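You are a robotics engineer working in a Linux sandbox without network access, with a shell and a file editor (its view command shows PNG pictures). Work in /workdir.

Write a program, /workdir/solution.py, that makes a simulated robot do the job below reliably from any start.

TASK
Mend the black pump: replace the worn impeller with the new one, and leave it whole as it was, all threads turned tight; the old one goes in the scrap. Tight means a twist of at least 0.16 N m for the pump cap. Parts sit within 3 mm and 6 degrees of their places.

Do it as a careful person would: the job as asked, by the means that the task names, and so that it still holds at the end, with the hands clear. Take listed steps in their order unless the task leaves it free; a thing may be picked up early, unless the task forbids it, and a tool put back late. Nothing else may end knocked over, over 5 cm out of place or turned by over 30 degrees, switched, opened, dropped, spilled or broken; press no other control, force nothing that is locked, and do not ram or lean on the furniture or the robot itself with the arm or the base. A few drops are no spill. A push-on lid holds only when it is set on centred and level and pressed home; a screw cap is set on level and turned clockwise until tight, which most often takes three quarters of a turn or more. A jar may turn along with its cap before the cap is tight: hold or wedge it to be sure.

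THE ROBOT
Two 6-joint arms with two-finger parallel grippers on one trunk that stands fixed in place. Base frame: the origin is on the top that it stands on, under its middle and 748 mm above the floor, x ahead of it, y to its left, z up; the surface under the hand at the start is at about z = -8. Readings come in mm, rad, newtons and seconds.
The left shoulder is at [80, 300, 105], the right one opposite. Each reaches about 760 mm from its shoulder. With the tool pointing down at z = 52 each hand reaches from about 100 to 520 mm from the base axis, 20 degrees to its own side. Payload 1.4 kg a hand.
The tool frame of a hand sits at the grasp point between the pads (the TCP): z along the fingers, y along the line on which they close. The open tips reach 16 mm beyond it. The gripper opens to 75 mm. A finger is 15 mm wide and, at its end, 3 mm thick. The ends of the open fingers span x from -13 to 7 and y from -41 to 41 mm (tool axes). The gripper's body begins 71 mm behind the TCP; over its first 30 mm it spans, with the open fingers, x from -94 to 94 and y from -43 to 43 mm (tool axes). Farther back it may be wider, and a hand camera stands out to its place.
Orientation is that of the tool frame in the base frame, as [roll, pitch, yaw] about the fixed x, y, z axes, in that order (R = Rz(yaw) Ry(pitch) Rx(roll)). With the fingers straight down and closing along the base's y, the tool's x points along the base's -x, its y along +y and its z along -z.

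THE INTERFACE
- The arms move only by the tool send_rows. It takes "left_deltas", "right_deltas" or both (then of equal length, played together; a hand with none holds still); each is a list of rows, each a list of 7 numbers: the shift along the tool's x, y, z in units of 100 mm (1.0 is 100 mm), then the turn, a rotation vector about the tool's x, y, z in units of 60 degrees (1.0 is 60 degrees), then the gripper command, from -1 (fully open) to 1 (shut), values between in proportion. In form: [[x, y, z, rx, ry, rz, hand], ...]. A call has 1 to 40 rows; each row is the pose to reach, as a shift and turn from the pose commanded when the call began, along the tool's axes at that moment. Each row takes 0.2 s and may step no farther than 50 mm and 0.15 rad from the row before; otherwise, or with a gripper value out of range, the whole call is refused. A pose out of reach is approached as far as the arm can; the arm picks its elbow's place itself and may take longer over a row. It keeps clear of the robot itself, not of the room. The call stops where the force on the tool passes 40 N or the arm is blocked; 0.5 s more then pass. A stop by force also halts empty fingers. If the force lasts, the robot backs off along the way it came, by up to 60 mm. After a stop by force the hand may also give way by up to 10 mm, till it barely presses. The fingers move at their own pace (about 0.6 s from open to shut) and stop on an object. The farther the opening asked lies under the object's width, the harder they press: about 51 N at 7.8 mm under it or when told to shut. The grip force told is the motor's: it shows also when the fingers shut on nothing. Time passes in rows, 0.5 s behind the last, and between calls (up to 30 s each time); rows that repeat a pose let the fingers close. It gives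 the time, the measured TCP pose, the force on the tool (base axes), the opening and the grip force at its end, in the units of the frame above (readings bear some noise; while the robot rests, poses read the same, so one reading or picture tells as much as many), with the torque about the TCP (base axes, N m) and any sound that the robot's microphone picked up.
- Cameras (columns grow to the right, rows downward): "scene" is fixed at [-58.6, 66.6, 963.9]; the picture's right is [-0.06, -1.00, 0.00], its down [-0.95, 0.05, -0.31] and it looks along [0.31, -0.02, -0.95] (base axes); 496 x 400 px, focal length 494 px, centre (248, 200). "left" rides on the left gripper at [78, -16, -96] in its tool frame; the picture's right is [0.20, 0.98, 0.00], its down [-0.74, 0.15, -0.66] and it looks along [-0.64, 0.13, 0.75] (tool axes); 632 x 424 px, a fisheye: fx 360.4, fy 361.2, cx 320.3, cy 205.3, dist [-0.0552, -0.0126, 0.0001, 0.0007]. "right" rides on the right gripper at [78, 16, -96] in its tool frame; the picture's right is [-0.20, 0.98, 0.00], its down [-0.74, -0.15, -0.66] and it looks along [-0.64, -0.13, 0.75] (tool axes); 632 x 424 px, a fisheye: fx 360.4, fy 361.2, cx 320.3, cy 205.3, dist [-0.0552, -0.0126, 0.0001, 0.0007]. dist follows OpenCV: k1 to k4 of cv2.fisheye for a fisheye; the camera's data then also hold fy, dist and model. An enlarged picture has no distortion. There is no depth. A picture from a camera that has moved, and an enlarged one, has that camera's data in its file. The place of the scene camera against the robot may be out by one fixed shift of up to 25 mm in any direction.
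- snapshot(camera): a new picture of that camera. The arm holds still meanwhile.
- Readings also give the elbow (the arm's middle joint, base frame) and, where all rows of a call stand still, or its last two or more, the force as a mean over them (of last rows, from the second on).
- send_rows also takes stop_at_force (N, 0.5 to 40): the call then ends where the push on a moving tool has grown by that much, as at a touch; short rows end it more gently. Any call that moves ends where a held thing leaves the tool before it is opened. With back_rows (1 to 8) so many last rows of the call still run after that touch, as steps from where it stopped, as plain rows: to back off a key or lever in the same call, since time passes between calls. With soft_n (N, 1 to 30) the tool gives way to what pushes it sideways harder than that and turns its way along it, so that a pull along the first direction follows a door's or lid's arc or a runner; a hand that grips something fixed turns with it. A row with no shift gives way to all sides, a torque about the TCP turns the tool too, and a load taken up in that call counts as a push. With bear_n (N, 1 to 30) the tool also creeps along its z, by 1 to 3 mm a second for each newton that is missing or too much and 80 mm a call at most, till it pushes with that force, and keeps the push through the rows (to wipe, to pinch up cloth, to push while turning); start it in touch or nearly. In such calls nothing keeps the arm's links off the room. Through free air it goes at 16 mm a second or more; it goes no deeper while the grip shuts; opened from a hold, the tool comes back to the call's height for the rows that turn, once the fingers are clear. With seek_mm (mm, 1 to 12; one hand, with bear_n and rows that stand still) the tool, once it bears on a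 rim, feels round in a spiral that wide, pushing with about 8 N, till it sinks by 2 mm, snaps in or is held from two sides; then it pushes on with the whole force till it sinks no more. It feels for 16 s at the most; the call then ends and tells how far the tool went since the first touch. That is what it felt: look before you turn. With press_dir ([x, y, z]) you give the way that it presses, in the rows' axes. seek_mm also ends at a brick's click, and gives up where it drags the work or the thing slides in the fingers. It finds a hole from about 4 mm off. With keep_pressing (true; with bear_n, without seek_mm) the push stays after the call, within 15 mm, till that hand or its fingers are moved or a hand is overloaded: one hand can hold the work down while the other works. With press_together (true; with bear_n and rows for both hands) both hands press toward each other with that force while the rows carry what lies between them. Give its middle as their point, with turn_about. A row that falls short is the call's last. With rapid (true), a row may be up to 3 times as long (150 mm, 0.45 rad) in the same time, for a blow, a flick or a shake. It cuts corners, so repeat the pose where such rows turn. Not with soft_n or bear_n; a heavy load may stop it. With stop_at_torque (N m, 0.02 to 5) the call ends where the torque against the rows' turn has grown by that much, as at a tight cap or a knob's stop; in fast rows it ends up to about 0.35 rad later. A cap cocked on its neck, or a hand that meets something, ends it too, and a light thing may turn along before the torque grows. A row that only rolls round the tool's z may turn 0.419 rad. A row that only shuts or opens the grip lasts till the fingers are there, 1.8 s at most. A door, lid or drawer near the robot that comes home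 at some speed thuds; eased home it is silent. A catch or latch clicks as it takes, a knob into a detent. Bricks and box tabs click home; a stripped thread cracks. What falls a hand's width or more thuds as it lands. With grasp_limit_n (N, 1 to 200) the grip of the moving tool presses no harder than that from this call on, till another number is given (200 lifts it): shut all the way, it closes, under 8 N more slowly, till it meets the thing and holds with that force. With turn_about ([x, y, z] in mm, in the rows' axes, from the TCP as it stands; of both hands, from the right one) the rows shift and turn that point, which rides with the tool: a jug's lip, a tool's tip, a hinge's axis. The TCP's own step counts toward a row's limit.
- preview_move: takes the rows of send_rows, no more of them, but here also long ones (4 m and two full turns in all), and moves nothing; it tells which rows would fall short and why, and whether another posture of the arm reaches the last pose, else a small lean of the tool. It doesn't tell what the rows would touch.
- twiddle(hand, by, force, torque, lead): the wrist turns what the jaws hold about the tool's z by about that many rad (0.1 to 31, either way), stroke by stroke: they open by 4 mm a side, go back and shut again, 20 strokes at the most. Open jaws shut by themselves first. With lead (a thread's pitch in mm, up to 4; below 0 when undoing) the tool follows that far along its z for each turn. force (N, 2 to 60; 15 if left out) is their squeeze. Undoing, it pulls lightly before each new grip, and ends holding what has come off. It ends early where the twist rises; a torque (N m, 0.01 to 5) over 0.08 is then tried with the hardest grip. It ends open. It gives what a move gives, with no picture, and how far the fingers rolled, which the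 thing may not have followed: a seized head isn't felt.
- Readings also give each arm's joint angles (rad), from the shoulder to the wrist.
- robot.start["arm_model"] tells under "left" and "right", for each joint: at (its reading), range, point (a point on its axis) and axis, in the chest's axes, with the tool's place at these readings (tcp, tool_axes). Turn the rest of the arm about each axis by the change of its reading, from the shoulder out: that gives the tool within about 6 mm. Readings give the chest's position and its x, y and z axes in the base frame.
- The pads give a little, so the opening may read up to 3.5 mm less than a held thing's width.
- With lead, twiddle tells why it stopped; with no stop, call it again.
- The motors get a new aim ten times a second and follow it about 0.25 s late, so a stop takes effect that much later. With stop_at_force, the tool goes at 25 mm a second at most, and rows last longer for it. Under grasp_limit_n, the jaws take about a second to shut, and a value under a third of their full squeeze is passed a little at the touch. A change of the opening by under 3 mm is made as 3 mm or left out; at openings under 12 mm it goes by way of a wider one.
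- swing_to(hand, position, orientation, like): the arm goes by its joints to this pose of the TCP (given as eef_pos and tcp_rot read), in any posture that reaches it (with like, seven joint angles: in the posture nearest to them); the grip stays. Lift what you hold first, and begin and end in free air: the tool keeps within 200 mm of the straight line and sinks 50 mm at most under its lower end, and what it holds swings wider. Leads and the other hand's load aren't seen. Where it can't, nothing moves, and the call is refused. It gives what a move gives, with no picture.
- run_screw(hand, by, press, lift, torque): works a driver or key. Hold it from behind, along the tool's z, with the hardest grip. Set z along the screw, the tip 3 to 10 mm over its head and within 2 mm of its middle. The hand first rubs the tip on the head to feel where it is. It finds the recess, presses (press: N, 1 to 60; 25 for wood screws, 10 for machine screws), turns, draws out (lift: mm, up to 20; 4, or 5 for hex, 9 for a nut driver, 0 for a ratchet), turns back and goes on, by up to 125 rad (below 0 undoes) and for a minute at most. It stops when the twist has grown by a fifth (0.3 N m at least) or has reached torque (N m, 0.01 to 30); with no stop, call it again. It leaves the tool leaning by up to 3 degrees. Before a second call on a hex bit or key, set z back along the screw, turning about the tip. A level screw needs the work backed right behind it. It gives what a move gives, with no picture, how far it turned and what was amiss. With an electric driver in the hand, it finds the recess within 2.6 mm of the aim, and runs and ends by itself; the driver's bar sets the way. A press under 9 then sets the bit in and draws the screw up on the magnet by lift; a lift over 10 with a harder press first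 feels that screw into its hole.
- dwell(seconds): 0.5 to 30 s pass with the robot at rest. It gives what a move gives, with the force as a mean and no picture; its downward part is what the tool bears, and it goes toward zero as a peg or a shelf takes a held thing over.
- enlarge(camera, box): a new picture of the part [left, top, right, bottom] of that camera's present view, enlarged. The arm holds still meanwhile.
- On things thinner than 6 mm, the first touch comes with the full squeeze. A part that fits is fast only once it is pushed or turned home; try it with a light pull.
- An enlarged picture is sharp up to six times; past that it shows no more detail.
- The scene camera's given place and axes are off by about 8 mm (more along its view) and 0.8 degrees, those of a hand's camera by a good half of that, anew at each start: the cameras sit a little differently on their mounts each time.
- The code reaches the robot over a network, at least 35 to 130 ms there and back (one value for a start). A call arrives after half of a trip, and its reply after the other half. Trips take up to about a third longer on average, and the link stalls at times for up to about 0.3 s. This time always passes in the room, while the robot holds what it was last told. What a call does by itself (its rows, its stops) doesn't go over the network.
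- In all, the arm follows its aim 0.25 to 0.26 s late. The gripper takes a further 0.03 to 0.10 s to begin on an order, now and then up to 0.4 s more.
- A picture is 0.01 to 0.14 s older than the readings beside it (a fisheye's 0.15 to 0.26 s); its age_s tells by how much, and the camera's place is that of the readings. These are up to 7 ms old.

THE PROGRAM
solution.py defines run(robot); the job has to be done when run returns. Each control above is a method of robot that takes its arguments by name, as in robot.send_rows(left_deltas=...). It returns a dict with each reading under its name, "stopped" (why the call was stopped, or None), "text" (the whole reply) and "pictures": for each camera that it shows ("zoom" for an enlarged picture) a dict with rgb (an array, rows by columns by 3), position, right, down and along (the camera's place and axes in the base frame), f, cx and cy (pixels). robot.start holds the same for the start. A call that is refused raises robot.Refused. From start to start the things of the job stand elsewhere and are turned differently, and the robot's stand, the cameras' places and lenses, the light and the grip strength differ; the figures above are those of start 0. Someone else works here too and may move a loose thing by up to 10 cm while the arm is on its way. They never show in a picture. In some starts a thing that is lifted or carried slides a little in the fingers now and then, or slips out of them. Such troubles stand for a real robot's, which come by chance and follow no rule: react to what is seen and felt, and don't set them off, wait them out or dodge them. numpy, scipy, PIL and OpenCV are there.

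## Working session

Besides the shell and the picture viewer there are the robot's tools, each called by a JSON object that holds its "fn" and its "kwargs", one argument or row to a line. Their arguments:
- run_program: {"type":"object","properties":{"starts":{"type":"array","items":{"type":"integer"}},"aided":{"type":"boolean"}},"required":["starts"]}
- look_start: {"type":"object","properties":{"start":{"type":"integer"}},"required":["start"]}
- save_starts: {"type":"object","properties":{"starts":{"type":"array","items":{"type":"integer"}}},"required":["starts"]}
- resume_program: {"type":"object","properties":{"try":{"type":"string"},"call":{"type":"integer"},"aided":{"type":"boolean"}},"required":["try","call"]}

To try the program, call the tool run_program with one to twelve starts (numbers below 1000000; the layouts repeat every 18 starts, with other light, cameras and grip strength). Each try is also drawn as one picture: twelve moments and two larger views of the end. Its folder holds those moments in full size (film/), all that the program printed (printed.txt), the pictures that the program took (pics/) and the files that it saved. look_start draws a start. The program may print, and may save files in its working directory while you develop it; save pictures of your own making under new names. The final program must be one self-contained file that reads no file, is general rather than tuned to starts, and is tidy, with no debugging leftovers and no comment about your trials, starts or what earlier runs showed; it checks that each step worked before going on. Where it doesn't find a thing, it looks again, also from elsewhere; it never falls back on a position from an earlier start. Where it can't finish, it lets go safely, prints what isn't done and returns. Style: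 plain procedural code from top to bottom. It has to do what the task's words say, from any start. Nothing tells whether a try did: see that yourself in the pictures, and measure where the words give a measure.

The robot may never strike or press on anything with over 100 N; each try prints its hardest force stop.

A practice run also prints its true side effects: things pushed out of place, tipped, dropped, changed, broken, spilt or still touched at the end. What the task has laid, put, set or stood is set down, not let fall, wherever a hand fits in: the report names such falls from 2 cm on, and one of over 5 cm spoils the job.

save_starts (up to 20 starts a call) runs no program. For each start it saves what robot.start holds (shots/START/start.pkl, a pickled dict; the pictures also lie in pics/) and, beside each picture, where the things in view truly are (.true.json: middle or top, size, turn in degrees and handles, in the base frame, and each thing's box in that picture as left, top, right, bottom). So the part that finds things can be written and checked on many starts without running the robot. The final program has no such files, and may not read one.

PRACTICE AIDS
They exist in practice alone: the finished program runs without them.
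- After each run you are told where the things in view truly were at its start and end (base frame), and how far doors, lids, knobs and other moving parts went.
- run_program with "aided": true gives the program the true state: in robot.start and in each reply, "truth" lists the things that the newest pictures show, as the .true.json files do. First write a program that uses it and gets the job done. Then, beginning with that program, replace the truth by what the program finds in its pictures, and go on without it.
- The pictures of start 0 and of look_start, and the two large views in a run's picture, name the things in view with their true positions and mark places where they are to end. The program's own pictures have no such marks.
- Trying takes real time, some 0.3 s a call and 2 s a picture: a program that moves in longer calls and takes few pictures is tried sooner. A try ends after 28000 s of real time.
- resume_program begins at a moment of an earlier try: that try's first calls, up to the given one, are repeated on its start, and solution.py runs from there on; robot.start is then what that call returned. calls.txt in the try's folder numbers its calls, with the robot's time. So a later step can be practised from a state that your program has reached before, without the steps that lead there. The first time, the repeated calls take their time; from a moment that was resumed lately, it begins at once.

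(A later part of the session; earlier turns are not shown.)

View /workdir/pics/m.png

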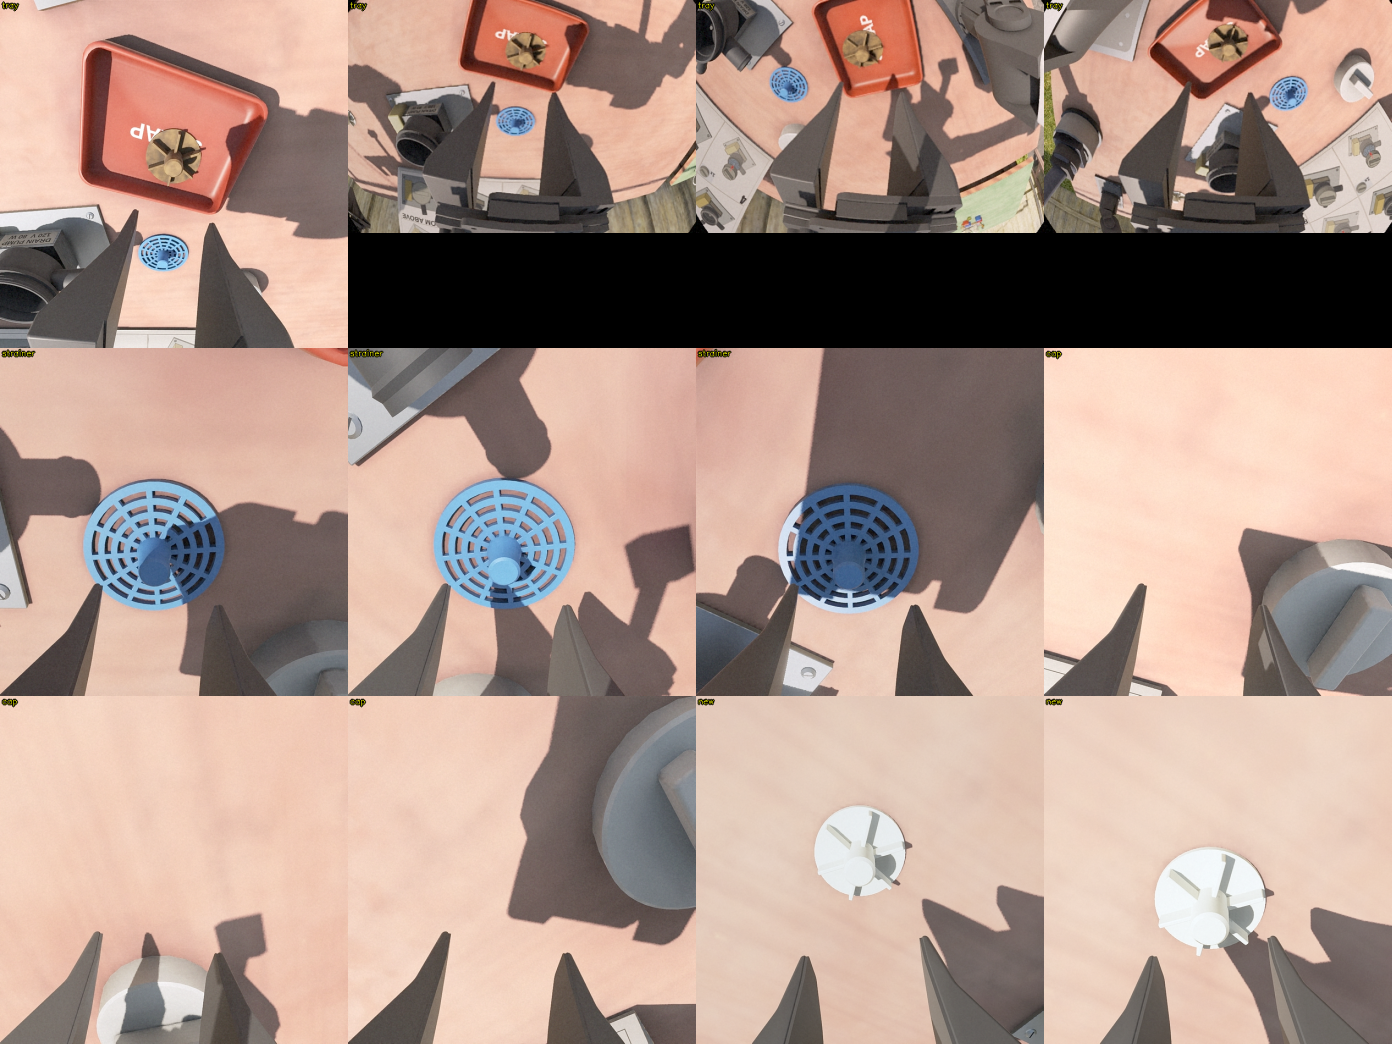

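```bash
cd /workdir && ls && wc -l src/* *.py && ls runs
```

```text
F.pkl
devvis.py
e1.py
e2.py
e3.py
e4.py
e5.py
e6.py
e7.py
e8.py
kin.py
lg.py
lib0.py
mdl.py
mont.py
pics
pr.sh
runs
shots
solution.py
src
start0
t.py
vis.py
   68 src/00_head.py
  157 src/10_arm.py
   56 src/20_camera.py
  107 src/30_shapes.py
  102 src/40_fit.py
   31 src/dev.py
   68 devvis.py
   22 e1.py
   28 e2.py
   28 e3.py
   36 e4.py
   27 e5.py
   38 e6.py
   20 e7.py
   26 e8.py
   28 kin.py
    7 lg.py
   54 lib0.py
   59 mdl.py
   18 mont.py
  282 solution.py
    5 t.py
   21 vis.py
 1288 total
002_start1
003_start2
004_start0
005_start0
006_start0
007_start0
008_start0
009_start0
009_start1
009_start11
009_start13
010_start0
011_start0
011_start13
011_start2
011_start3
011_start6
011_start8
012_start0
```

```bash
cd /workdir && cat src/00_head.py src/10_arm.py src/20_camera.py
```

```text
"""Replace the worn impeller of the drain pump.

Lengths are in mm, angles in rad. A pose is a pair (position, rotation matrix).
"""
from types import SimpleNamespace

import cv2
import numpy as np
from scipy.spatial.transform import Rotation

UP = np.array([0.0, 0.0, 1.0])


class Trouble(Exception):
    """A step could not be done."""


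def unit(v):
    return v / (np.linalg.norm(v, axis=-1, keepdims=True) + 1e-12)


def turn(vector):
    """Rotation matrix of a rotation vector."""
    return cv2.Rodrigues(np.asarray(vector, float))[0]


def turn_vector(matrix):
    return Rotation.from_matrix(matrix).as_rotvec()


def about_z(angle):
    c, s = np.cos(angle), np.sin(angle)
    return np.array([[c, -s, 0], [s, c, 0], [0, 0, 1.0]])


def turn_between(a, b):
    """The shortest rotation that takes direction a to direction b."""
    axis = np.cross(a, b)
    return turn(unit(axis) * np.arctan2(np.linalg.norm(axis), a @ b))


def nearest_rotation(matrix):
    u, _, vt = np.linalg.svd(matrix)
    return u @ vt


def wrap(angle, period=2 * np.pi):
    return (angle + period / 2) % period - period / 2


def heading(rotation):
    """Turn about the vertical of something that stands about upright."""
    level = turn_between(rotation[:, 2], UP) @ rotation
    return np.arctan2(level[1, 0], level[0, 0])


def compose(a, b):
    return a[0] + a[1] @ b[0], a[1] @ b[1]


def inverse(a):
    return -a[1].T @ a[0], a[1].T


def upright(x, y, z, yaw=0.0):
    return np.array([x, y, z], float), about_z(yaw)


# ---------------------------------------------------------------- arms

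JOINTS = [0, 1, 3, 4, 5, 6]
FRICTION_LAG = np.array([8.5, 16.0, 13.5, 10.0, 10.0, 11.0]) * 1e-3
POINTING_DOWN = np.diag([-1.0, 1.0, -1.0])
LIMIT_MARGIN = 0.045


def make_arm(robot, side):
    model = robot.start["arm_model"][side]
    chest = np.array(robot.start["chest position"], float)
    arm = SimpleNamespace(
        robot=robot, side=side, reading=robot.start, opening=75.0,
        zero=np.array(model["at"])[JOINTS], limits=np.array(model["range"])[JOINTS],
        points=np.array(model["point"])[JOINTS] + chest, axes=unit(np.array(model["axis"], float)[JOINTS]),
        tool=(np.array(model["tcp"]) + chest, nearest_rotation(np.array(model["tool_axes"]).T)),
        mount_shift=np.zeros(3), held=None)
    arm.base = arm.points[0, :2]
    arm.aim = joints_of(arm)
    return arm


def reading(arm, name):
    return arm.reading[arm.side + "_" + name]


def tool_pose(arm):
    return np.array(reading(arm, "eef_pos"), float), Rotation.from_euler("xyz", reading(arm, "tcp_rot")).as_matrix()


def forward(arm, q):
    """Tool pose, Jacobian and joint places at joint angles q."""
    rotation, shift, axes, points = np.eye(3), np.zeros(3), [], []
    for axis, point, change in zip(arm.axes, arm.points, q - arm.zero):
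        axes.append(rotation @ axis)
        points.append(rotation @ point + shift)
        step = turn(axis * change)
        shift, rotation = shift + rotation @ (point - step @ point), rotation @ step
    pose = compose((shift, rotation), arm.tool)
    axes, points = np.array(axes), np.array(points)
    return pose, np.vstack([np.cross(axes, pose[0] - points).T, axes.T]), points


def solve_joints(arm, pose, q):
    """Joint angles for a tool pose, followed from q; None if the arm is too short."""
    q = np.array(q, float)
    for _ in range(40):
        now, jacobian, _ = forward(arm, q)
        error = np.r_[pose[0] - now[0], turn_vector(pose[1] @ now[1].T)]
        if np.abs(error[:3]).max() < 0.01 and np.abs(error[3:]).max() < 1e-4:
            return q
        step = np.linalg.lstsq(jacobian, error, rcond=None)[0]
        q += step * min(1.0, 0.4 / np.abs(step).max())
    return None


def joints_of(arm):
    q = np.array(reading(arm, "joint angles"))[JOINTS]
    solved = solve_joints(arm, tool_pose(arm), q)
    return q if solved is None else solved


def within_limits(arm, q):
    return q is not None and bool(np.all((q > arm.limits[:, 0] + LIMIT_MARGIN) & (q < arm.limits[:, 1] - LIMIT_MARGIN)))


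def bearing(arm, position):
    offset = position[:2] - arm.base
    return np.arctan2(offset[1], offset[0])


def posture_for(arm, pose):
    """Elbow-up joint angles for a pose with the fingers about downward; None if out of reach."""
    direction = bearing(arm, pose[0])
    roll = wrap(heading(pose[1] @ POINTING_DOWN) - direction)
    sign = arm.axes[0, 2]
    q = solve_joints(arm, pose, [sign * direction, 0.5, 1.4, 1.2, np.pi / 2, -sign * roll])
    return q if within_limits(arm, q) else None


def send(arm, aims, **options):
    """Plays joint aims as rows and keeps track of the aim that is left standing."""
    start = forward(arm, arm.aim)[0]
    command = 1 - 2 * arm.opening / 75
    poses = [forward(arm, q)[0] for q in aims]
    rows = []
    for pose in poses:
        shift, rotation = compose(inverse(start), pose)
        rows.append([*(shift / 100), *(turn_vector(rotation) / (np.pi / 3)), command])
    arm.reading = arm.robot.send_rows(**{arm.side + "_deltas": rows}, **options)
    cut_short = bool(arm.reading["stopped"]) or "out of reach" in arm.reading["text"]
    if cut_short or "bear_n" in options or "soft_n" in options:
        arm.aim = joints_of(arm)
    else:
        arm.aim = np.array(aims[-1])
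    return not cut_short


def follow(arm, path, free=True, **options):
    """Follows a joint path, leading each joint by the lag that its friction causes."""
    before = joints_of(arm)
    lead, last, aims = arm.aim - before, before, [arm.aim]
    for q in path:
        moving = np.abs(q - last) > 1e-3
        lead = np.where(moving, np.sign(q - last) * FRICTION_LAG, np.clip(lead, -FRICTION_LAG, FRICTION_LAG))
        last = np.where(moving, q, last)
        previous, aim = aims[-1], q + lead
        shift, rotation = compose(inverse(forward(arm, previous)[0]), forward(arm, aim)[0])
        parts = int(max(np.linalg.norm(shift) / 42, np.linalg.norm(turn_vector(rotation)) / 0.135)) + 1
        aims += [previous + (aim - previous) * k / parts for k in range(1, parts + 1)]
    for first in range(1, len(aims), 18):
        if not send(arm, aims[first:first + 18], **options):
            return False
    if free:
        after = joints_of(arm)
        slid = (after - before) * np.sign(lead) > 0.006
        arm.aim = arm.aim - 0.4 * slid * (arm.aim - after - lead)
    return True


def line_path(arm, pose, step=20.0):
    """Joint path of a straight move to a pose nearby; None if it leaves the arm's reach."""
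    start, q = tool_pose(arm), joints_of(arm)
    spin = turn_vector(pose[1] @ start[1].T)
    count = int(max(np.linalg.norm(pose[0] - start[0]) / step, np.linalg.norm(spin) / 0.09)) + 1
    path = []
    for part in np.arange(1, count + 1) / count:
        q = solve_joints(arm, (start[0] + part * (pose[0] - start[0]), turn(part * spin) @ start[1]), q)
        if q is None:
            return None
        path.append(np.clip(q, arm.limits[:, 0] + 0.02, arm.limits[:, 1] - 0.02))
    return path


def move_straight(arm, pose, step=20.0, **options):
    path = line_path(arm, pose, step)
    if path is None:
        raise Trouble(f"the {arm.side} arm cannot reach far enough")
    return follow(arm, path, **options)


def settle(arm, pose, within=0.8, tries=5):
    """Moves to a pose nearby and corrects until the readings agree with it."""
    for _ in range(tries):
        now = tool_pose(arm)
        if np.linalg.norm(now[0] - pose[0]) < within and np.linalg.norm(turn_vector(now[1].T @ pose[1])) < 0.012 * within + 0.004:
            return
        move_straight(arm, pose)


def set_opening(arm, opening):
    """Opens or shuts the fingers and returns the gap that they come to."""
    arm.opening = opening
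    send(arm, [arm.aim] * 2)
    return reading(arm, "finger_gap")


# ---------------------------------------------------------------- pictures

def make_view(picture, shift=np.zeros(3)):
    """A picture with its camera's pose and a colour scale on which edges count alike in sun and shade."""
    axes = nearest_rotation(np.array([picture["right"], picture["down"], picture["along"]], float).T)
    rgb = picture["rgb"].astype(np.float32)
    return SimpleNamespace(
        pose=(np.array(picture["position"], float) + shift, axes), rgb=rgb, tone=np.log(rgb + 22),
        focal=np.array([picture["f"], picture.get("fy", picture["f"])]),
        centre=np.array([picture["cx"], picture["cy"]]) - 0.5,
        fisheye=picture["dist"] if picture.get("model") == "fisheye" else None,
        size=np.array(rgb.shape[1::-1]), blocked=np.zeros(rgb.shape[:2], np.uint8), fields={})


def project(view, points):
    """Pixels of points; those behind the camera land far outside the picture."""
    local = (points - view.pose[0]) @ view.pose[1]
    if view.fisheye is None:
        plane = local[..., :2] / np.maximum(local[..., 2:], 1e-2)
    else:
        radius = np.linalg.norm(local[..., :2], axis=-1, keepdims=True) + 1e-9
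        angle = np.minimum(np.arctan2(radius, local[..., 2:]), 1.45)
        plane = local[..., :2] / radius * angle * np.polyval([*view.fisheye[::-1], 1.0], angle ** 2)
    return plane * view.focal + view.centre


def sample(image, pixels):
    """Interpolated values of an image at an array of pixels; zero outside."""
    flat = pixels.reshape(-1, 2).astype(np.float32)
    padded = np.pad(flat, ((0, -len(flat) % 512), (0, 0))).reshape(-1, 512, 2)
    values = cv2.remap(image, padded, None, cv2.INTER_LINEAR)
    return values.reshape(-1, *image.shape[2:])[:len(flat)].reshape(*pixels.shape[:-1], *image.shape[2:])


def in_sight(view, pixels):
    inside = np.all((pixels > 3) & (pixels < view.size - 4), axis=-1)
    return inside & (sample(view.blocked, pixels) == 0)


def pixels_per_mm(view, point):
    return view.focal[0] / np.linalg.norm(point - view.pose[0])


def edge_field(view, blur):
    """Per pixel, the edge direction as (cos, sin) of twice its angle, so that clutter averages to zero."""
    blur = max(0.5, round(blur * 2) / 2)
    if blur not in view.fields:
        smooth = cv2.GaussianBlur(view.tone, (0, 0), 0.7 + 0.15 * blur)
        gx, gy = cv2.Sobel(smooth, -1, 1, 0) / 8, cv2.Sobel(smooth, -1, 0, 1) / 8
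        xx, yy, xy = (gx * gx).mean(2), (gy * gy).mean(2), (gx * gy).mean(2)
        floor = (0.03 / (1 + 0.15 * blur)) ** 2 + 3 * np.median(xx + yy)
        field = np.dstack([xx - yy, 2 * xy]) / (xx + yy + floor)[..., None]
        view.fields[blur] = cv2.GaussianBlur(field, (0, 0), blur) * np.float32(np.hypot(1, blur / 1.6))
    return view.fields[blur]
```

```bash
cd /workdir && cat src/30_shapes.py src/40_fit.py src/dev.py devvis.py mdl.py
```

```text
# ---------------------------------------------------------------- shapes
# A shape holds edge samples, round rods whose outline depends on the viewpoint, and solids that hide them.
# An edge sample is: point, tangent, the normals of its two faces, its rounding, its weight.

def new_shape():
    return SimpleNamespace(edges=np.zeros((0, 14)), rods=[], solids=[])


def add_edges(shape, points, tangents, face_a, face_b, rounding=0.0, weight=1.0):
    ones = np.ones((len(points), 1))
    parts = [points, tangents * ones, face_a * ones, face_b * ones, rounding * ones, weight * ones]
    shape.edges = np.vstack([shape.edges, np.hstack(parts)])


def spaced(a, b, spacing, count=None):
    a, b = np.array(a, float), np.array(b, float)
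    count = count or max(2, round(np.linalg.norm(b - a) / spacing))
    return a + (b - a) * ((np.arange(count) + 0.5) / count)[:, None]


def add_line(shape, a, b, face_a, face_b, spacing=3.0, rounding=0.0, weight=1.0):
    add_edges(shape, spaced(a, b, spacing), unit(np.subtract(b, a)), face_a, face_b, rounding, weight)


def add_ring(shape, radius, level, facing=1, axis=2, centre=(0, 0, 0), weight=1.0, spacing=2.5, hole=False):
    """The circle where a cylinder's wall meets an end face that looks along (1) or against (-1) the axis."""
    count = max(12, round(radius) * round(2 * np.pi / spacing))
    angle = (np.arange(count)[:, None] + 0.5) * 2 * np.pi / count
    u, v, w = np.roll(np.eye(3), 2 - axis, axis=0)
    radial = np.cos(angle) * u + np.sin(angle) * v
    points = np.array(centre) + level * w + radius * radial
    add_edges(shape, points, np.cross(w, radial), facing * w, -radial if hole else radial, 0.0, weight)


def add_cylinder(shape, radius, low, high, axis=2, centre=(0, 0, 0), bore=0.0, weight=1.0):
    along = np.eye(3)[axis]
    shape.rods.append((spaced(centre + low * along, centre + high * along, 2.5), along, radius, weight))
    shape.solids.append(("tube", axis, np.array(centre, float), low + 0.3, high - 0.3, radius - 0.3, bore and bore + 0.3))


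def add_box(shape, low, high, rounding=0.0, weight=1.0, yaw=0.0, spacing=3.0):
    low, high, frame = np.array(low, float), np.array(high, float), about_z(yaw)
    middle, half = (low + high) / 2, (high - low) / 2 - rounding
    for axis in range(3):
        i, j = (axis + 1) % 3, (axis + 2) % 3
        for sign_i, sign_j in ((1, 1), (1, -1), (-1, 1), (-1, -1)):
            a, b = sign_i * frame[:, i], sign_j * frame[:, j]
            point, span = frame @ middle + a * half[i] + b * half[j], frame[:, axis] * half[axis]
            add_line(shape, point - span, point + span, a, b, spacing, rounding, weight)
    shrink = 0.3 + 0.35 * rounding
    shape.solids.append(("box", frame, low + shrink, high - shrink))


def slab_span(start, step, low, high):
    step = np.where(np.abs(step) < 1e-9, 1e-9, step)
    a, b = (low - start) / step, (high - start) / step
    return np.minimum(a, b), np.maximum(a, b)


def circle_span(start, step, radius):
    a, b = (step * step).sum(1) + 1e-9, (start * step).sum(1)
    root = np.sqrt(np.maximum(b * b - a * ((start * start).sum(1) - radius ** 2), 0))
    return (-b - root) / a, (-b + root) / a


def hidden(solids, points, eye):
    """Which points a solid hides from the eye."""
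    result = np.zeros(len(points), bool)
    for kind, *solid in solids:
        if kind == "box":
            frame, low, high = solid
            enter, leave = slab_span(points @ frame, (eye - points) @ frame, low, high)
            result |= np.maximum(enter.max(1), 0) < np.minimum(leave.min(1), 1)
            continue
        axis, centre, low, high, radius, bore = solid
        start, step, across = points - centre, eye - points, [i for i in range(3) if i != axis]
        enter, leave = slab_span(start[:, axis], step[:, axis], low, high)
        outer = circle_span(start[:, across], step[:, across], radius)
        inner = circle_span(start[:, across], step[:, across], bore)
        enter, leave = np.maximum(np.maximum(enter, outer[0]), 0), np.minimum(np.minimum(leave, outer[1]), 1)
        result |= (enter < leave) & ((enter < inner[0]) | (leave > inner[1]))
    return result


def outline(shape, eye):
    """Points, tangents and weights of the edges of a shape that show from an eye given in its own frame."""
    point, tangent, a, b = (shape.edges[:, k:k + 3] for k in (0, 3, 6, 9))
    rounding, weight = shape.edges[:, 12:13], shape.edges[:, 13]
    sight = unit(eye - point)
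    front_a, front_b = (a * sight).sum(1) > 0.03, (b * sight).sum(1) > 0.03
    crease, bisector, grazing = front_a & front_b, unit(a + b), unit(np.cross(tangent, sight))
    grazing *= np.sign((grazing * bisector).sum(1, keepdims=True))
    points = [point + rounding * np.where(crease[:, None], bisector, grazing)]
    tangents = [tangent]
    weights = [weight * (front_a | front_b) * np.where(crease, np.where(rounding[:, 0] > 1, 0.0, 0.7), 1.0)]
    for centres, along, radius, rod_weight in shape.rods:
        offset = (eye - centres[0]) - (eye - centres[0]) @ along * along
        cosine = min(1.0, radius / np.linalg.norm(offset))
        for side in (1, -1):
            points.append(centres + radius * (cosine * unit(offset) + side * np.sqrt(1 - cosine ** 2) * np.cross(along, unit(offset))))
            tangents.append(np.tile(along, (len(centres), 1)))
            weights.append(np.full(len(centres), rod_weight))
    points, tangents, weights = np.vstack(points), np.vstack(tangents), np.concatenate(weights)
    weights = weights * ~hidden(shape.solids, points, eye)
    return points, tangents, weights


# ---------------------------------------------------------------- fitting shapes to pictures

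def seen_edges(view, shape, pose, others=()):
    """Visible edge samples of a shape at a pose, in the base frame; others are (shape, pose) pairs in the way."""
    points, tangents, weights = outline(shape, (view.pose[0] - pose[0]) @ pose[1])
    points, tangents = points @ pose[1].T + pose[0], tangents @ pose[1].T
    keep = (weights > 0) & in_sight(view, project(view, points))
    for other, (origin, axes) in others:
        keep &= ~hidden(other.solids, (points - origin) @ axes, (view.pose[0] - origin) @ axes)
    return points[keep], tangents[keep], weights[keep]


def pixels_and_normals(view, points, tangents):
    pixels = project(view, points)
    along = unit(project(view, points + tangents) - pixels)
    return pixels, along[..., ::-1] * [1, -1]


def edge_agreement(view, points, tangents, blur):
    """How well the picture shows an edge of the right direction at each sample."""
    pixels, normals = pixels_and_normals(view, points, tangents)
    field = sample(edge_field(view, blur), pixels)
    nx, ny = normals[..., 0], normals[..., 1]
    return field[..., 0] * (nx * nx - ny * ny) + field[..., 1] * 2 * nx * ny


def edge_candidates(view, pixels, normals, reach):
    """Offsets and strengths of the steps in colour across each edge sample."""
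    offsets = np.arange(-reach - 2, reach + 3, dtype=float)
    along = normals[:, ::-1] * [1, -1]
    grid = (pixels[:, None, None] + offsets[:, None, None] * normals[:, None, None]
            + np.arange(-3.0, 3.1, 1.5)[:, None] * along[:, None, None])
    profile = sample(view.tone, np.clip(grid, 0, view.size - 1)).mean(2)
    slope = np.sqrt(((profile[:, 2:] - profile[:, :-2]) ** 2).mean(2)) / 2
    left, middle, right = slope[:, :-2], slope[:, 1:-1], slope[:, 2:]
    peak = (middle > left) & (middle >= right)
    exact = offsets[2:-2] + peak * 0.5 * (right - left) / np.maximum(2 * middle - left - right, 1e-6)
    floor = 0.014 + 2 * np.percentile(slope, 30)
    return exact, peak * middle ** 2 / (middle ** 2 + floor ** 2) * (0.6 + 0.4 * np.minimum(middle / 0.15, 1))


def fit(view, shape, pose, reach=4.0, others=(), slack=(10.0, 10.0, 10.0, 0.06, 0.06, 0.3), prior=None):
    """Refines the pose of a shape; returns it with the share of its visible edges that the picture confirms.

    reach is how far off (mm) an edge may be at first; slack is how far the pose may stray from the prior one.
    """
    prior = prior or pose
    scale = pixels_per_mm(view, pose[0])
    width, finest, share = reach * scale / 2, max(0.7, 0.22 * scale), 0.0
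    for width in [*np.geomspace(max(width, finest), finest, 6), finest]:
        points, tangents, weights = seen_edges(view, shape, pose, others)
        if len(points) < 12:
            return pose, 0.0
        pixels, normals = pixels_and_normals(view, points, tangents)
        offsets, strengths = edge_candidates(view, pixels, normals, int(2.5 * width + 2))
        slope = np.stack([((project(view, points + 0.1 * e) - pixels) * normals).sum(1) * 10 for e in np.eye(3)], 1)
        jacobian = np.hstack([slope, np.cross(points - pose[0], slope)])
        stiffness = 1 / np.array(slack) ** 2
        astray = np.r_[pose[0] - prior[0], turn_vector(pose[1] @ prior[1].T)]
        step = np.zeros(6)
        for _ in range(5):
            likely = strengths * np.exp(-0.5 * ((offsets - (jacobian @ step)[:, None]) / width) ** 2)
            total = likely.sum(1)
            target = (likely * offsets).sum(1) / (total + 1e-9)
            trust = weights * total / (total + 0.15) / (3 * width) ** 2
            step = np.linalg.solve(jacobian.T @ (jacobian * trust[:, None]) + np.diag(stiffness),
                                   jacobian.T @ (trust * target) - stiffness * astray)
        pose = pose[0] + step[:3], turn(step[3:]) @ pose[1]
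        near = strengths * np.exp(-0.5 * ((offsets - (jacobian @ step)[:, None]) / (1.5 * finest)) ** 2)
        share = (weights * near.max(1)).sum() / weights.sum()
    return pose, share


def grid_of(*axes):
    return np.stack(np.meshgrid(*axes, indexing="ij"), -1).reshape(-1, len(axes))


def steps(limit, step):
    count = int(np.ceil(limit / step))
    return np.arange(-count, count + 1) * step


def best_places(view, shape, pose, shifts, turns=(0.0,), others=(), blur=1.5, count=3, apart=4.0):
    """The poses among given shifts and turns about its own axis at which a shape best matches the picture."""
    blur *= pixels_per_mm(view, pose[0])
    found = []
    for angle in turns:
        rotation = pose[1] @ about_z(angle)
        points, tangents, weights = seen_edges(view, shape, (pose[0], rotation), others)
        if len(points) < 12:
            continue
        pick = slice(None, None, len(points) // 160 + 1)
        scores = edge_agreement(view, points[pick] + shifts[:, None], tangents[pick], blur) @ weights[pick]
        scores /= weights[pick].sum()
        found += [(scores[k], angle, shifts[k]) for k in np.argsort(-scores)[:20 * count]]
    kept = []
    for score, angle, shift in sorted(found, key=lambda entry: -entry[0]):
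        if len(kept) < count and all(np.linalg.norm(shift - s) + 30 * abs(angle - a) > apart for _, a, s in kept):
            kept.append((score, angle, shift))
    return [((pose[0] + shift, pose[1] @ about_z(angle)), score) for score, angle, shift in kept]


# ---- development helpers
import pickle
np.set_printoptions(precision=1,suppress=True,linewidth=200)
LOG=[]
def truth(r,name):
    for t in r.get('truth',[]):
        if t['name']==name: return t
def show(arm,tag='',*names):
    r=arm.reading; p,R=tool_pose(arm); g=lambda n:reading(arm,n)
    s=f"{tag:8s} t={r['time_s']:.0f} p={p} z={R[:2,2]*57.3} yaw={np.degrees(heading(R@POINTING_DOWN)):.1f} F={g('wrist_force')} Tz={g('wrist_torque')[2]} gap={g('finger_gap')} {(r['stopped'] or '')[:90]}"
    for n in names:
        t=truth(r,n)
        if t: s+=f" | {n} {t['centre']} {t['yaw']} {t['tilt']}"
    if 'out of reach' in r['text']: s+=' OUT OF REACH'
    print(s)
def shot(arm,box=None,tag='',camera=None):
    c=camera or arm.side
    r=arm.robot.enlarge(camera=c,box=box) if box else arm.robot.snapshot(camera=c)
    p=list(r['pictures'].values())[0]
    LOG.append(dict(tag=tag,pic=p,side=arm.side,camera=c,tool=tool_pose(arm),q=joints_of(arm),gap=reading(arm,'finger_gap'),truth=r.get('truth')))
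    return p
def dump(): pickle.dump(LOG,open('log.pkl','wb'))
def swing(arm,q1,step=0.09):
    q=joints_of(arm); n=int(np.abs(q1-q).max()/step)+1
    return follow(arm,[q+(q1-q)*k/n for k in range(1,n+1)])
def hover(arm,pos,roll,lean=0):
    b=bearing(arm,pos)
    for l in np.arange(lean,1.2,0.02):
        pose=(np.array(pos,float),about_z(b)@turn([0,-l,0])@about_z(roll)@POINTING_DOWN)
        q=posture_for(arm,pose)
        if q is not None: return pose,q
import pickle,glob,json,sys,time
from PIL import Image
def src(*names):
    for n in names: exec(compile(open(glob.glob(f'/workdir/src/{n}*.py')[0]).read(),glob.glob(f'/workdir/src/{n}*.py')[0],'exec'),globals())
src('00','10','20','30','40')
np.set_printoptions(precision=2,suppress=True,linewidth=200)
def overlay(view,items,s=1,gamma=0.7,text=''):
    im=((view.rgb/255.)**gamma*255).astype('u1')
    im[view.blocked>0]=(im[view.blocked>0]*0.7+np.array([0,0,60])).astype('u1')
    if s!=1: im=cv2.resize(im,None,fx=s,fy=s,interpolation=cv2.INTER_CUBIC)
    for k,(shape,pose,*o) in enumerate(items):
        P,T,W=seen_edges(view,shape,pose,o[0] if o else ())
        a=project(view,P-T*0.45); b=project(view,P+T*0.45)
        for u,v in zip(a,b): cv2.line(im,tuple(np.round(((u+.5)*s-.5)*16).astype(int)),tuple(np.round(((v+.5)*s-.5)*16).astype(int)),[(0,255,0),(255,0,255),(255,255,0),(0,255,255)][k%4],1,cv2.LINE_AA,4)
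    if text: cv2.putText(im,text,(3,14),0,0.5,(0,0,0),3); cv2.putText(im,text,(3,14),0,0.5,(255,255,0),1)
    return im
def sheet(ims,cols=3,out='pics/m.png',scale=1):
    if scale!=1: ims=[cv2.resize(i,None,fx=scale,fy=scale,interpolation=cv2.INTER_AREA) for i in ims]
    h=max(i.shape[0] for i in ims); w=max(i.shape[1] for i in ims)
    W=np.zeros((h*((len(ims)+cols-1)//cols),w*cols,3),'u1')
    for k,i in enumerate(ims): W[h*(k//cols):h*(k//cols)+i.shape[0],w*(k%cols):w*(k%cols)+i.shape[1]]=i
    Image.fromarray(W).save(out)
def load(path):
    p=json.load(open(path.replace('.png','.json'))); p={k:(np.array(v) if isinstance(v,list) else v) for k,v in p.items()}
    p['rgb']=np.array(Image.open(path).convert('RGB')); return p
def log(run): return pickle.load(open(f'/workdir/runs/{run}/log.pkl','rb'))
def tr(things,name):
    for t in things or []:
        if t['name']==name: return t
def bundle(make,D,free,obs,rounds=(3,2,1.2,0.7,0.5,0.4,0.3),sig=3.0,verbose=True):
    """obs: list of dict(view,pose,args,slack,prior,others); refines D and the poses"""
    D=dict(D)
    for wmm in rounds:
        H=np.eye(len(free))/sig**2; g=np.zeros(len(free)); shares=[]
        cache={}
        for o in obs:
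            key=o.get('args',())
            if key not in cache:
                base=make(D,*key); alts=[]
                for k in free:
                    for eps in (0.01,-0.01):
                        s=make({**D,k:D[k]+eps},*key)
                        if len(s.edges)==len(base.edges) and [len(r[0]) for r in s.rods]==[len(r[0]) for r in base.rods]: break
                    s.solids=[]; alts.append((s,eps))
                cache[key]=base,alts
            base,alts=cache[key]; v=o['view']
            o['pose'],sh=fit(v,base,o['pose'],reach=max(wmm*1.5,1),slack=o['slack'],prior=o.get('prior'),others=o.get('others',())); shares.append(sh); o['share']=sh
            pose=o['pose']; eye=(v.pose[0]-pose[0])@pose[1]
            P0,T,W=outline(base,eye); P=P0@pose[1].T+pose[0]; T=T@pose[1].T
            keep=(W>0)&in_sight(v,project(v,P))
            for other,(origin,axes) in o.get('others',()): keep&=~hidden(other.solids,(P-origin)@axes,(v.pose[0]-origin)@axes)
            P,T,W=P[keep],T[keep],W[keep]
            if len(P)<12: continue
            px,n=pixels_and_normals(v,P,T); width=max(0.8,wmm*pixels_per_mm(v,pose[0]))
            off,st=edge_candidates(v,px,n,int(2.5*width+2))
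            sl=np.stack([((project(v,P+0.1*e)-px)*n).sum(1)*10 for e in np.eye(3)],1)
            Jp=np.hstack([sl,np.cross(P-pose[0],sl)])
            Jd=np.stack([np.clip((((outline(s,eye)[0]-P0)[keep]@pose[1].T)*sl).sum(1)/eps,-20,20) for s,eps in alts],1)
            lk=st*np.exp(-0.5*(off/width)**2); tot=lk.sum(1); tg=(lk*off).sum(1)/(tot+1e-9); w=W*tot/(tot+0.15)/width**2/9
            pr=o.get('prior') or pose; K=1/np.array(o['slack'])**2
            A=Jp.T@(Jp*w[:,None])+np.diag(K); B=Jp.T@(Jd*w[:,None]); a=Jp.T@(w*tg)-K*np.r_[pose[0]-pr[0],turn_vector(pose[1]@pr[1].T)]
            H+=Jd.T@(Jd*w[:,None])-B.T@np.linalg.solve(A,B); g+=Jd.T@(w*tg)-B.T@np.linalg.solve(A,a)
        st=np.clip(1.4*np.linalg.solve(H,g),-2*wmm,2*wmm)
        for k,x in zip(free,st): D[k]+=x
        if verbose: print(wmm,'share %.3f'%np.mean(shares),'step %.2f'%np.abs(st).max())
    sd=np.sqrt(np.diag(np.linalg.inv(H)))
    print(' '.join(f'{k}={D[k]:.2f}({s:.2f})' for k,s in zip(free,sd)))
    return D
from devvis import *
D0=dict(px=78.,py=52.,pz=4.,mx=34.,my=27.,mz=28.,yx0=37.,yx1=65.,yy=35.,yz=34.,yr=3.,hr=32.,fr=36.,f0=66.,f1=72.,nr=33.5,nz=83.,br=31.,
        p1r=12.,p1z=56.,p1l=68.,p1b=9.,p2r=9.,p2z=56.,p2l=72.,p2y=0.,sx=69.,sy=43.,sr=4.,cr=37.,c0=73.,ch=24.,cc=1.,bl=27.,bw=6.,bh=43.,brr=2.)
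def pump(D,capped):
    d=SimpleNamespace(**D); s=new_shape()
    add_box(s,(-d.px,-d.py,0),(d.px,d.py,d.pz),spacing=3.9)
    add_box(s,(-d.mx,-d.my,d.pz),(d.mx,d.my,d.mz),weight=0.6,spacing=3.3)
    add_box(s,(d.yx0,-d.yy,d.pz),(d.yx1,d.yy,d.yz),rounding=d.yr,spacing=3.1)
    add_cylinder(s,d.hr,d.mz,d.f0,bore=28); add_ring(s,d.hr,d.mz,-1,weight=.5)
    add_cylinder(s,d.fr,d.f0,d.f1,bore=28); add_ring(s,d.fr,d.f0,-1); add_ring(s,d.fr,d.f1)
    add_cylinder(s,d.p1r,-d.p1l,-32,axis=0,centre=(0,0,d.p1z))
    add_cylinder(s,d.p2r,32,d.p2l,axis=1,centre=(d.p2y,0,d.p2z))
    add_ring(s,d.p1r,-d.p1l,-1,axis=0,centre=(0,0,d.p1z)); add_ring(s,d.p2r,d.p2l,1,axis=1,centre=(d.p2y,0,d.p2z))
    for i in (1,-1):
        for j in (1,-1): add_ring(s,d.sr,d.pz+0.5,centre=(i*d.sx,j*d.sy,0),weight=.5)
    if capped:
        add_cylinder(s,d.cr,d.c0,d.c0+d.ch-d.cc); add_ring(s,d.cr,d.c0,-1); add_ring(s,d.cr,d.c0+d.ch-d.cc)
    else:
        add_cylinder(s,d.nr,d.f1,d.nz,bore=d.br); add_ring(s,d.nr,d.nz); add_ring(s,d.br,d.nz,hole=True)
    return s
F0=dict(n0=4.,f0=-11.,t0=2.5,z1=-8.,n1=5.,f1=-21.,t1=7.,z2=-50.,n2=10.,f2=-45.,t2=27.,z0=16.)
def stations(D):
    d=SimpleNamespace(**D); return [(d.z0,d.n0,d.f0,d.t0),(d.z1,d.n1,d.f1,d.t1),(d.z2,d.n2,d.f2,d.t2)]
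def corners(D,gap,sg):
    return np.array([[[n,sg*gap/2,z],[n,sg*(gap/2+t),z],[f,sg*(gap/2+t),z],[f,sg*gap/2,z]] for z,n,f,t in stations(D)])
def fingers(D,gap):
    s=new_shape()
    for sg in (1,-1):
        C=corners(D,gap,sg)
        for lo,hi in zip(C[:-1],C[1:]):
            nrm=[sg*unit(np.cross(hi[k]-lo[k],lo[(k+1)%4]-lo[k])) for k in range(4)]
            mid=(lo.mean(0)+hi.mean(0))/2
            nrm=[n*np.sign(n@(lo[k]-mid)) for k,n in enumerate(nrm)]
            for k in range(4):
                if gap>3 or k in (1,2): add_edges(s,spaced(lo[k],hi[k],0,14),unit(hi[k]-lo[k]),nrm[k-1],nrm[k])
            if lo is C[0] or np.all(lo==C[0]):
                for k in range(4): add_edges(s,spaced(lo[k],lo[(k+1)%4],0,(3,6)[k%2]),unit(lo[(k+1)%4]-lo[k]),UP,nrm[k])
    # outline only
    return s
def only_outline(s,eye):
    e=s.edges; sight=eye-e[:,:3]
    e[:,13]*=((e[:,6:9]*sight).sum(1)>0)!=((e[:,9:12]*sight).sum(1)>0); return s
def block(view,tool,gap,D=F0,grow=3):
    for sg in (1,-1):
        C=corners(D,gap,sg); C=np.vstack([C,[C[2]+[0,0,-25]]])
        for lo,hi in zip(C[:-1],C[1:]):
            P=np.vstack([lo+(hi-lo)*t for t in (0,.5,1)])@tool[1].T+tool[0]
            hull=cv2.convexHull(np.round(project(view,P)).astype(np.int32))
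            cv2.fillConvexPoly(view.blocked,hull,255); cv2.polylines(view.blocked,[hull],True,255,2*grow)
G0=dict(n0=3.,n1=4.,n2=4.,t0=2.3,t1=7.,t2=25.,zb=-8.,f0=-9.,f1=-21.,f2=-48.,zf=0.,b0=3.,b1=4.,b2=4.)
def fing2(D,gap,side):
    d=SimpleNamespace(**D); s=new_shape(); ey=-16 if side=='left' else 16; X=np.array([1.,0,0])
    for sg in (1,-1):
        pt=lambda x,t,z: np.array([x,sg*(gap/2+t),z])
        lines=[(pt(d.b0,d.t0,15.5),pt(d.b1,d.t1,d.zb),14),(pt(d.b1,d.t1,d.zb),pt(d.b2,d.t2,-45),14),(pt(d.n0,0.3,16),pt(d.b0,d.t0-.3,16),5)]
        if gap/2>sg*ey+2: lines+=[(pt(d.n0,0,16),pt(d.f0,0,16),8),(pt(d.f0,0,16),pt(d.f1,0,d.zf),8),(pt(d.f1,0,d.zf),pt(d.f2,0,-45),14)]
        elif gap>5: lines+=[(pt(d.n0,0,15.5),pt(d.n1,0,-8),14),(pt(d.n1,0,-8),pt(d.n2,0,-45),14)]
        for a,b,n in lines: add_edges(s,spaced(a,b,0,n),unit(b-a),X,X)
    return s
```

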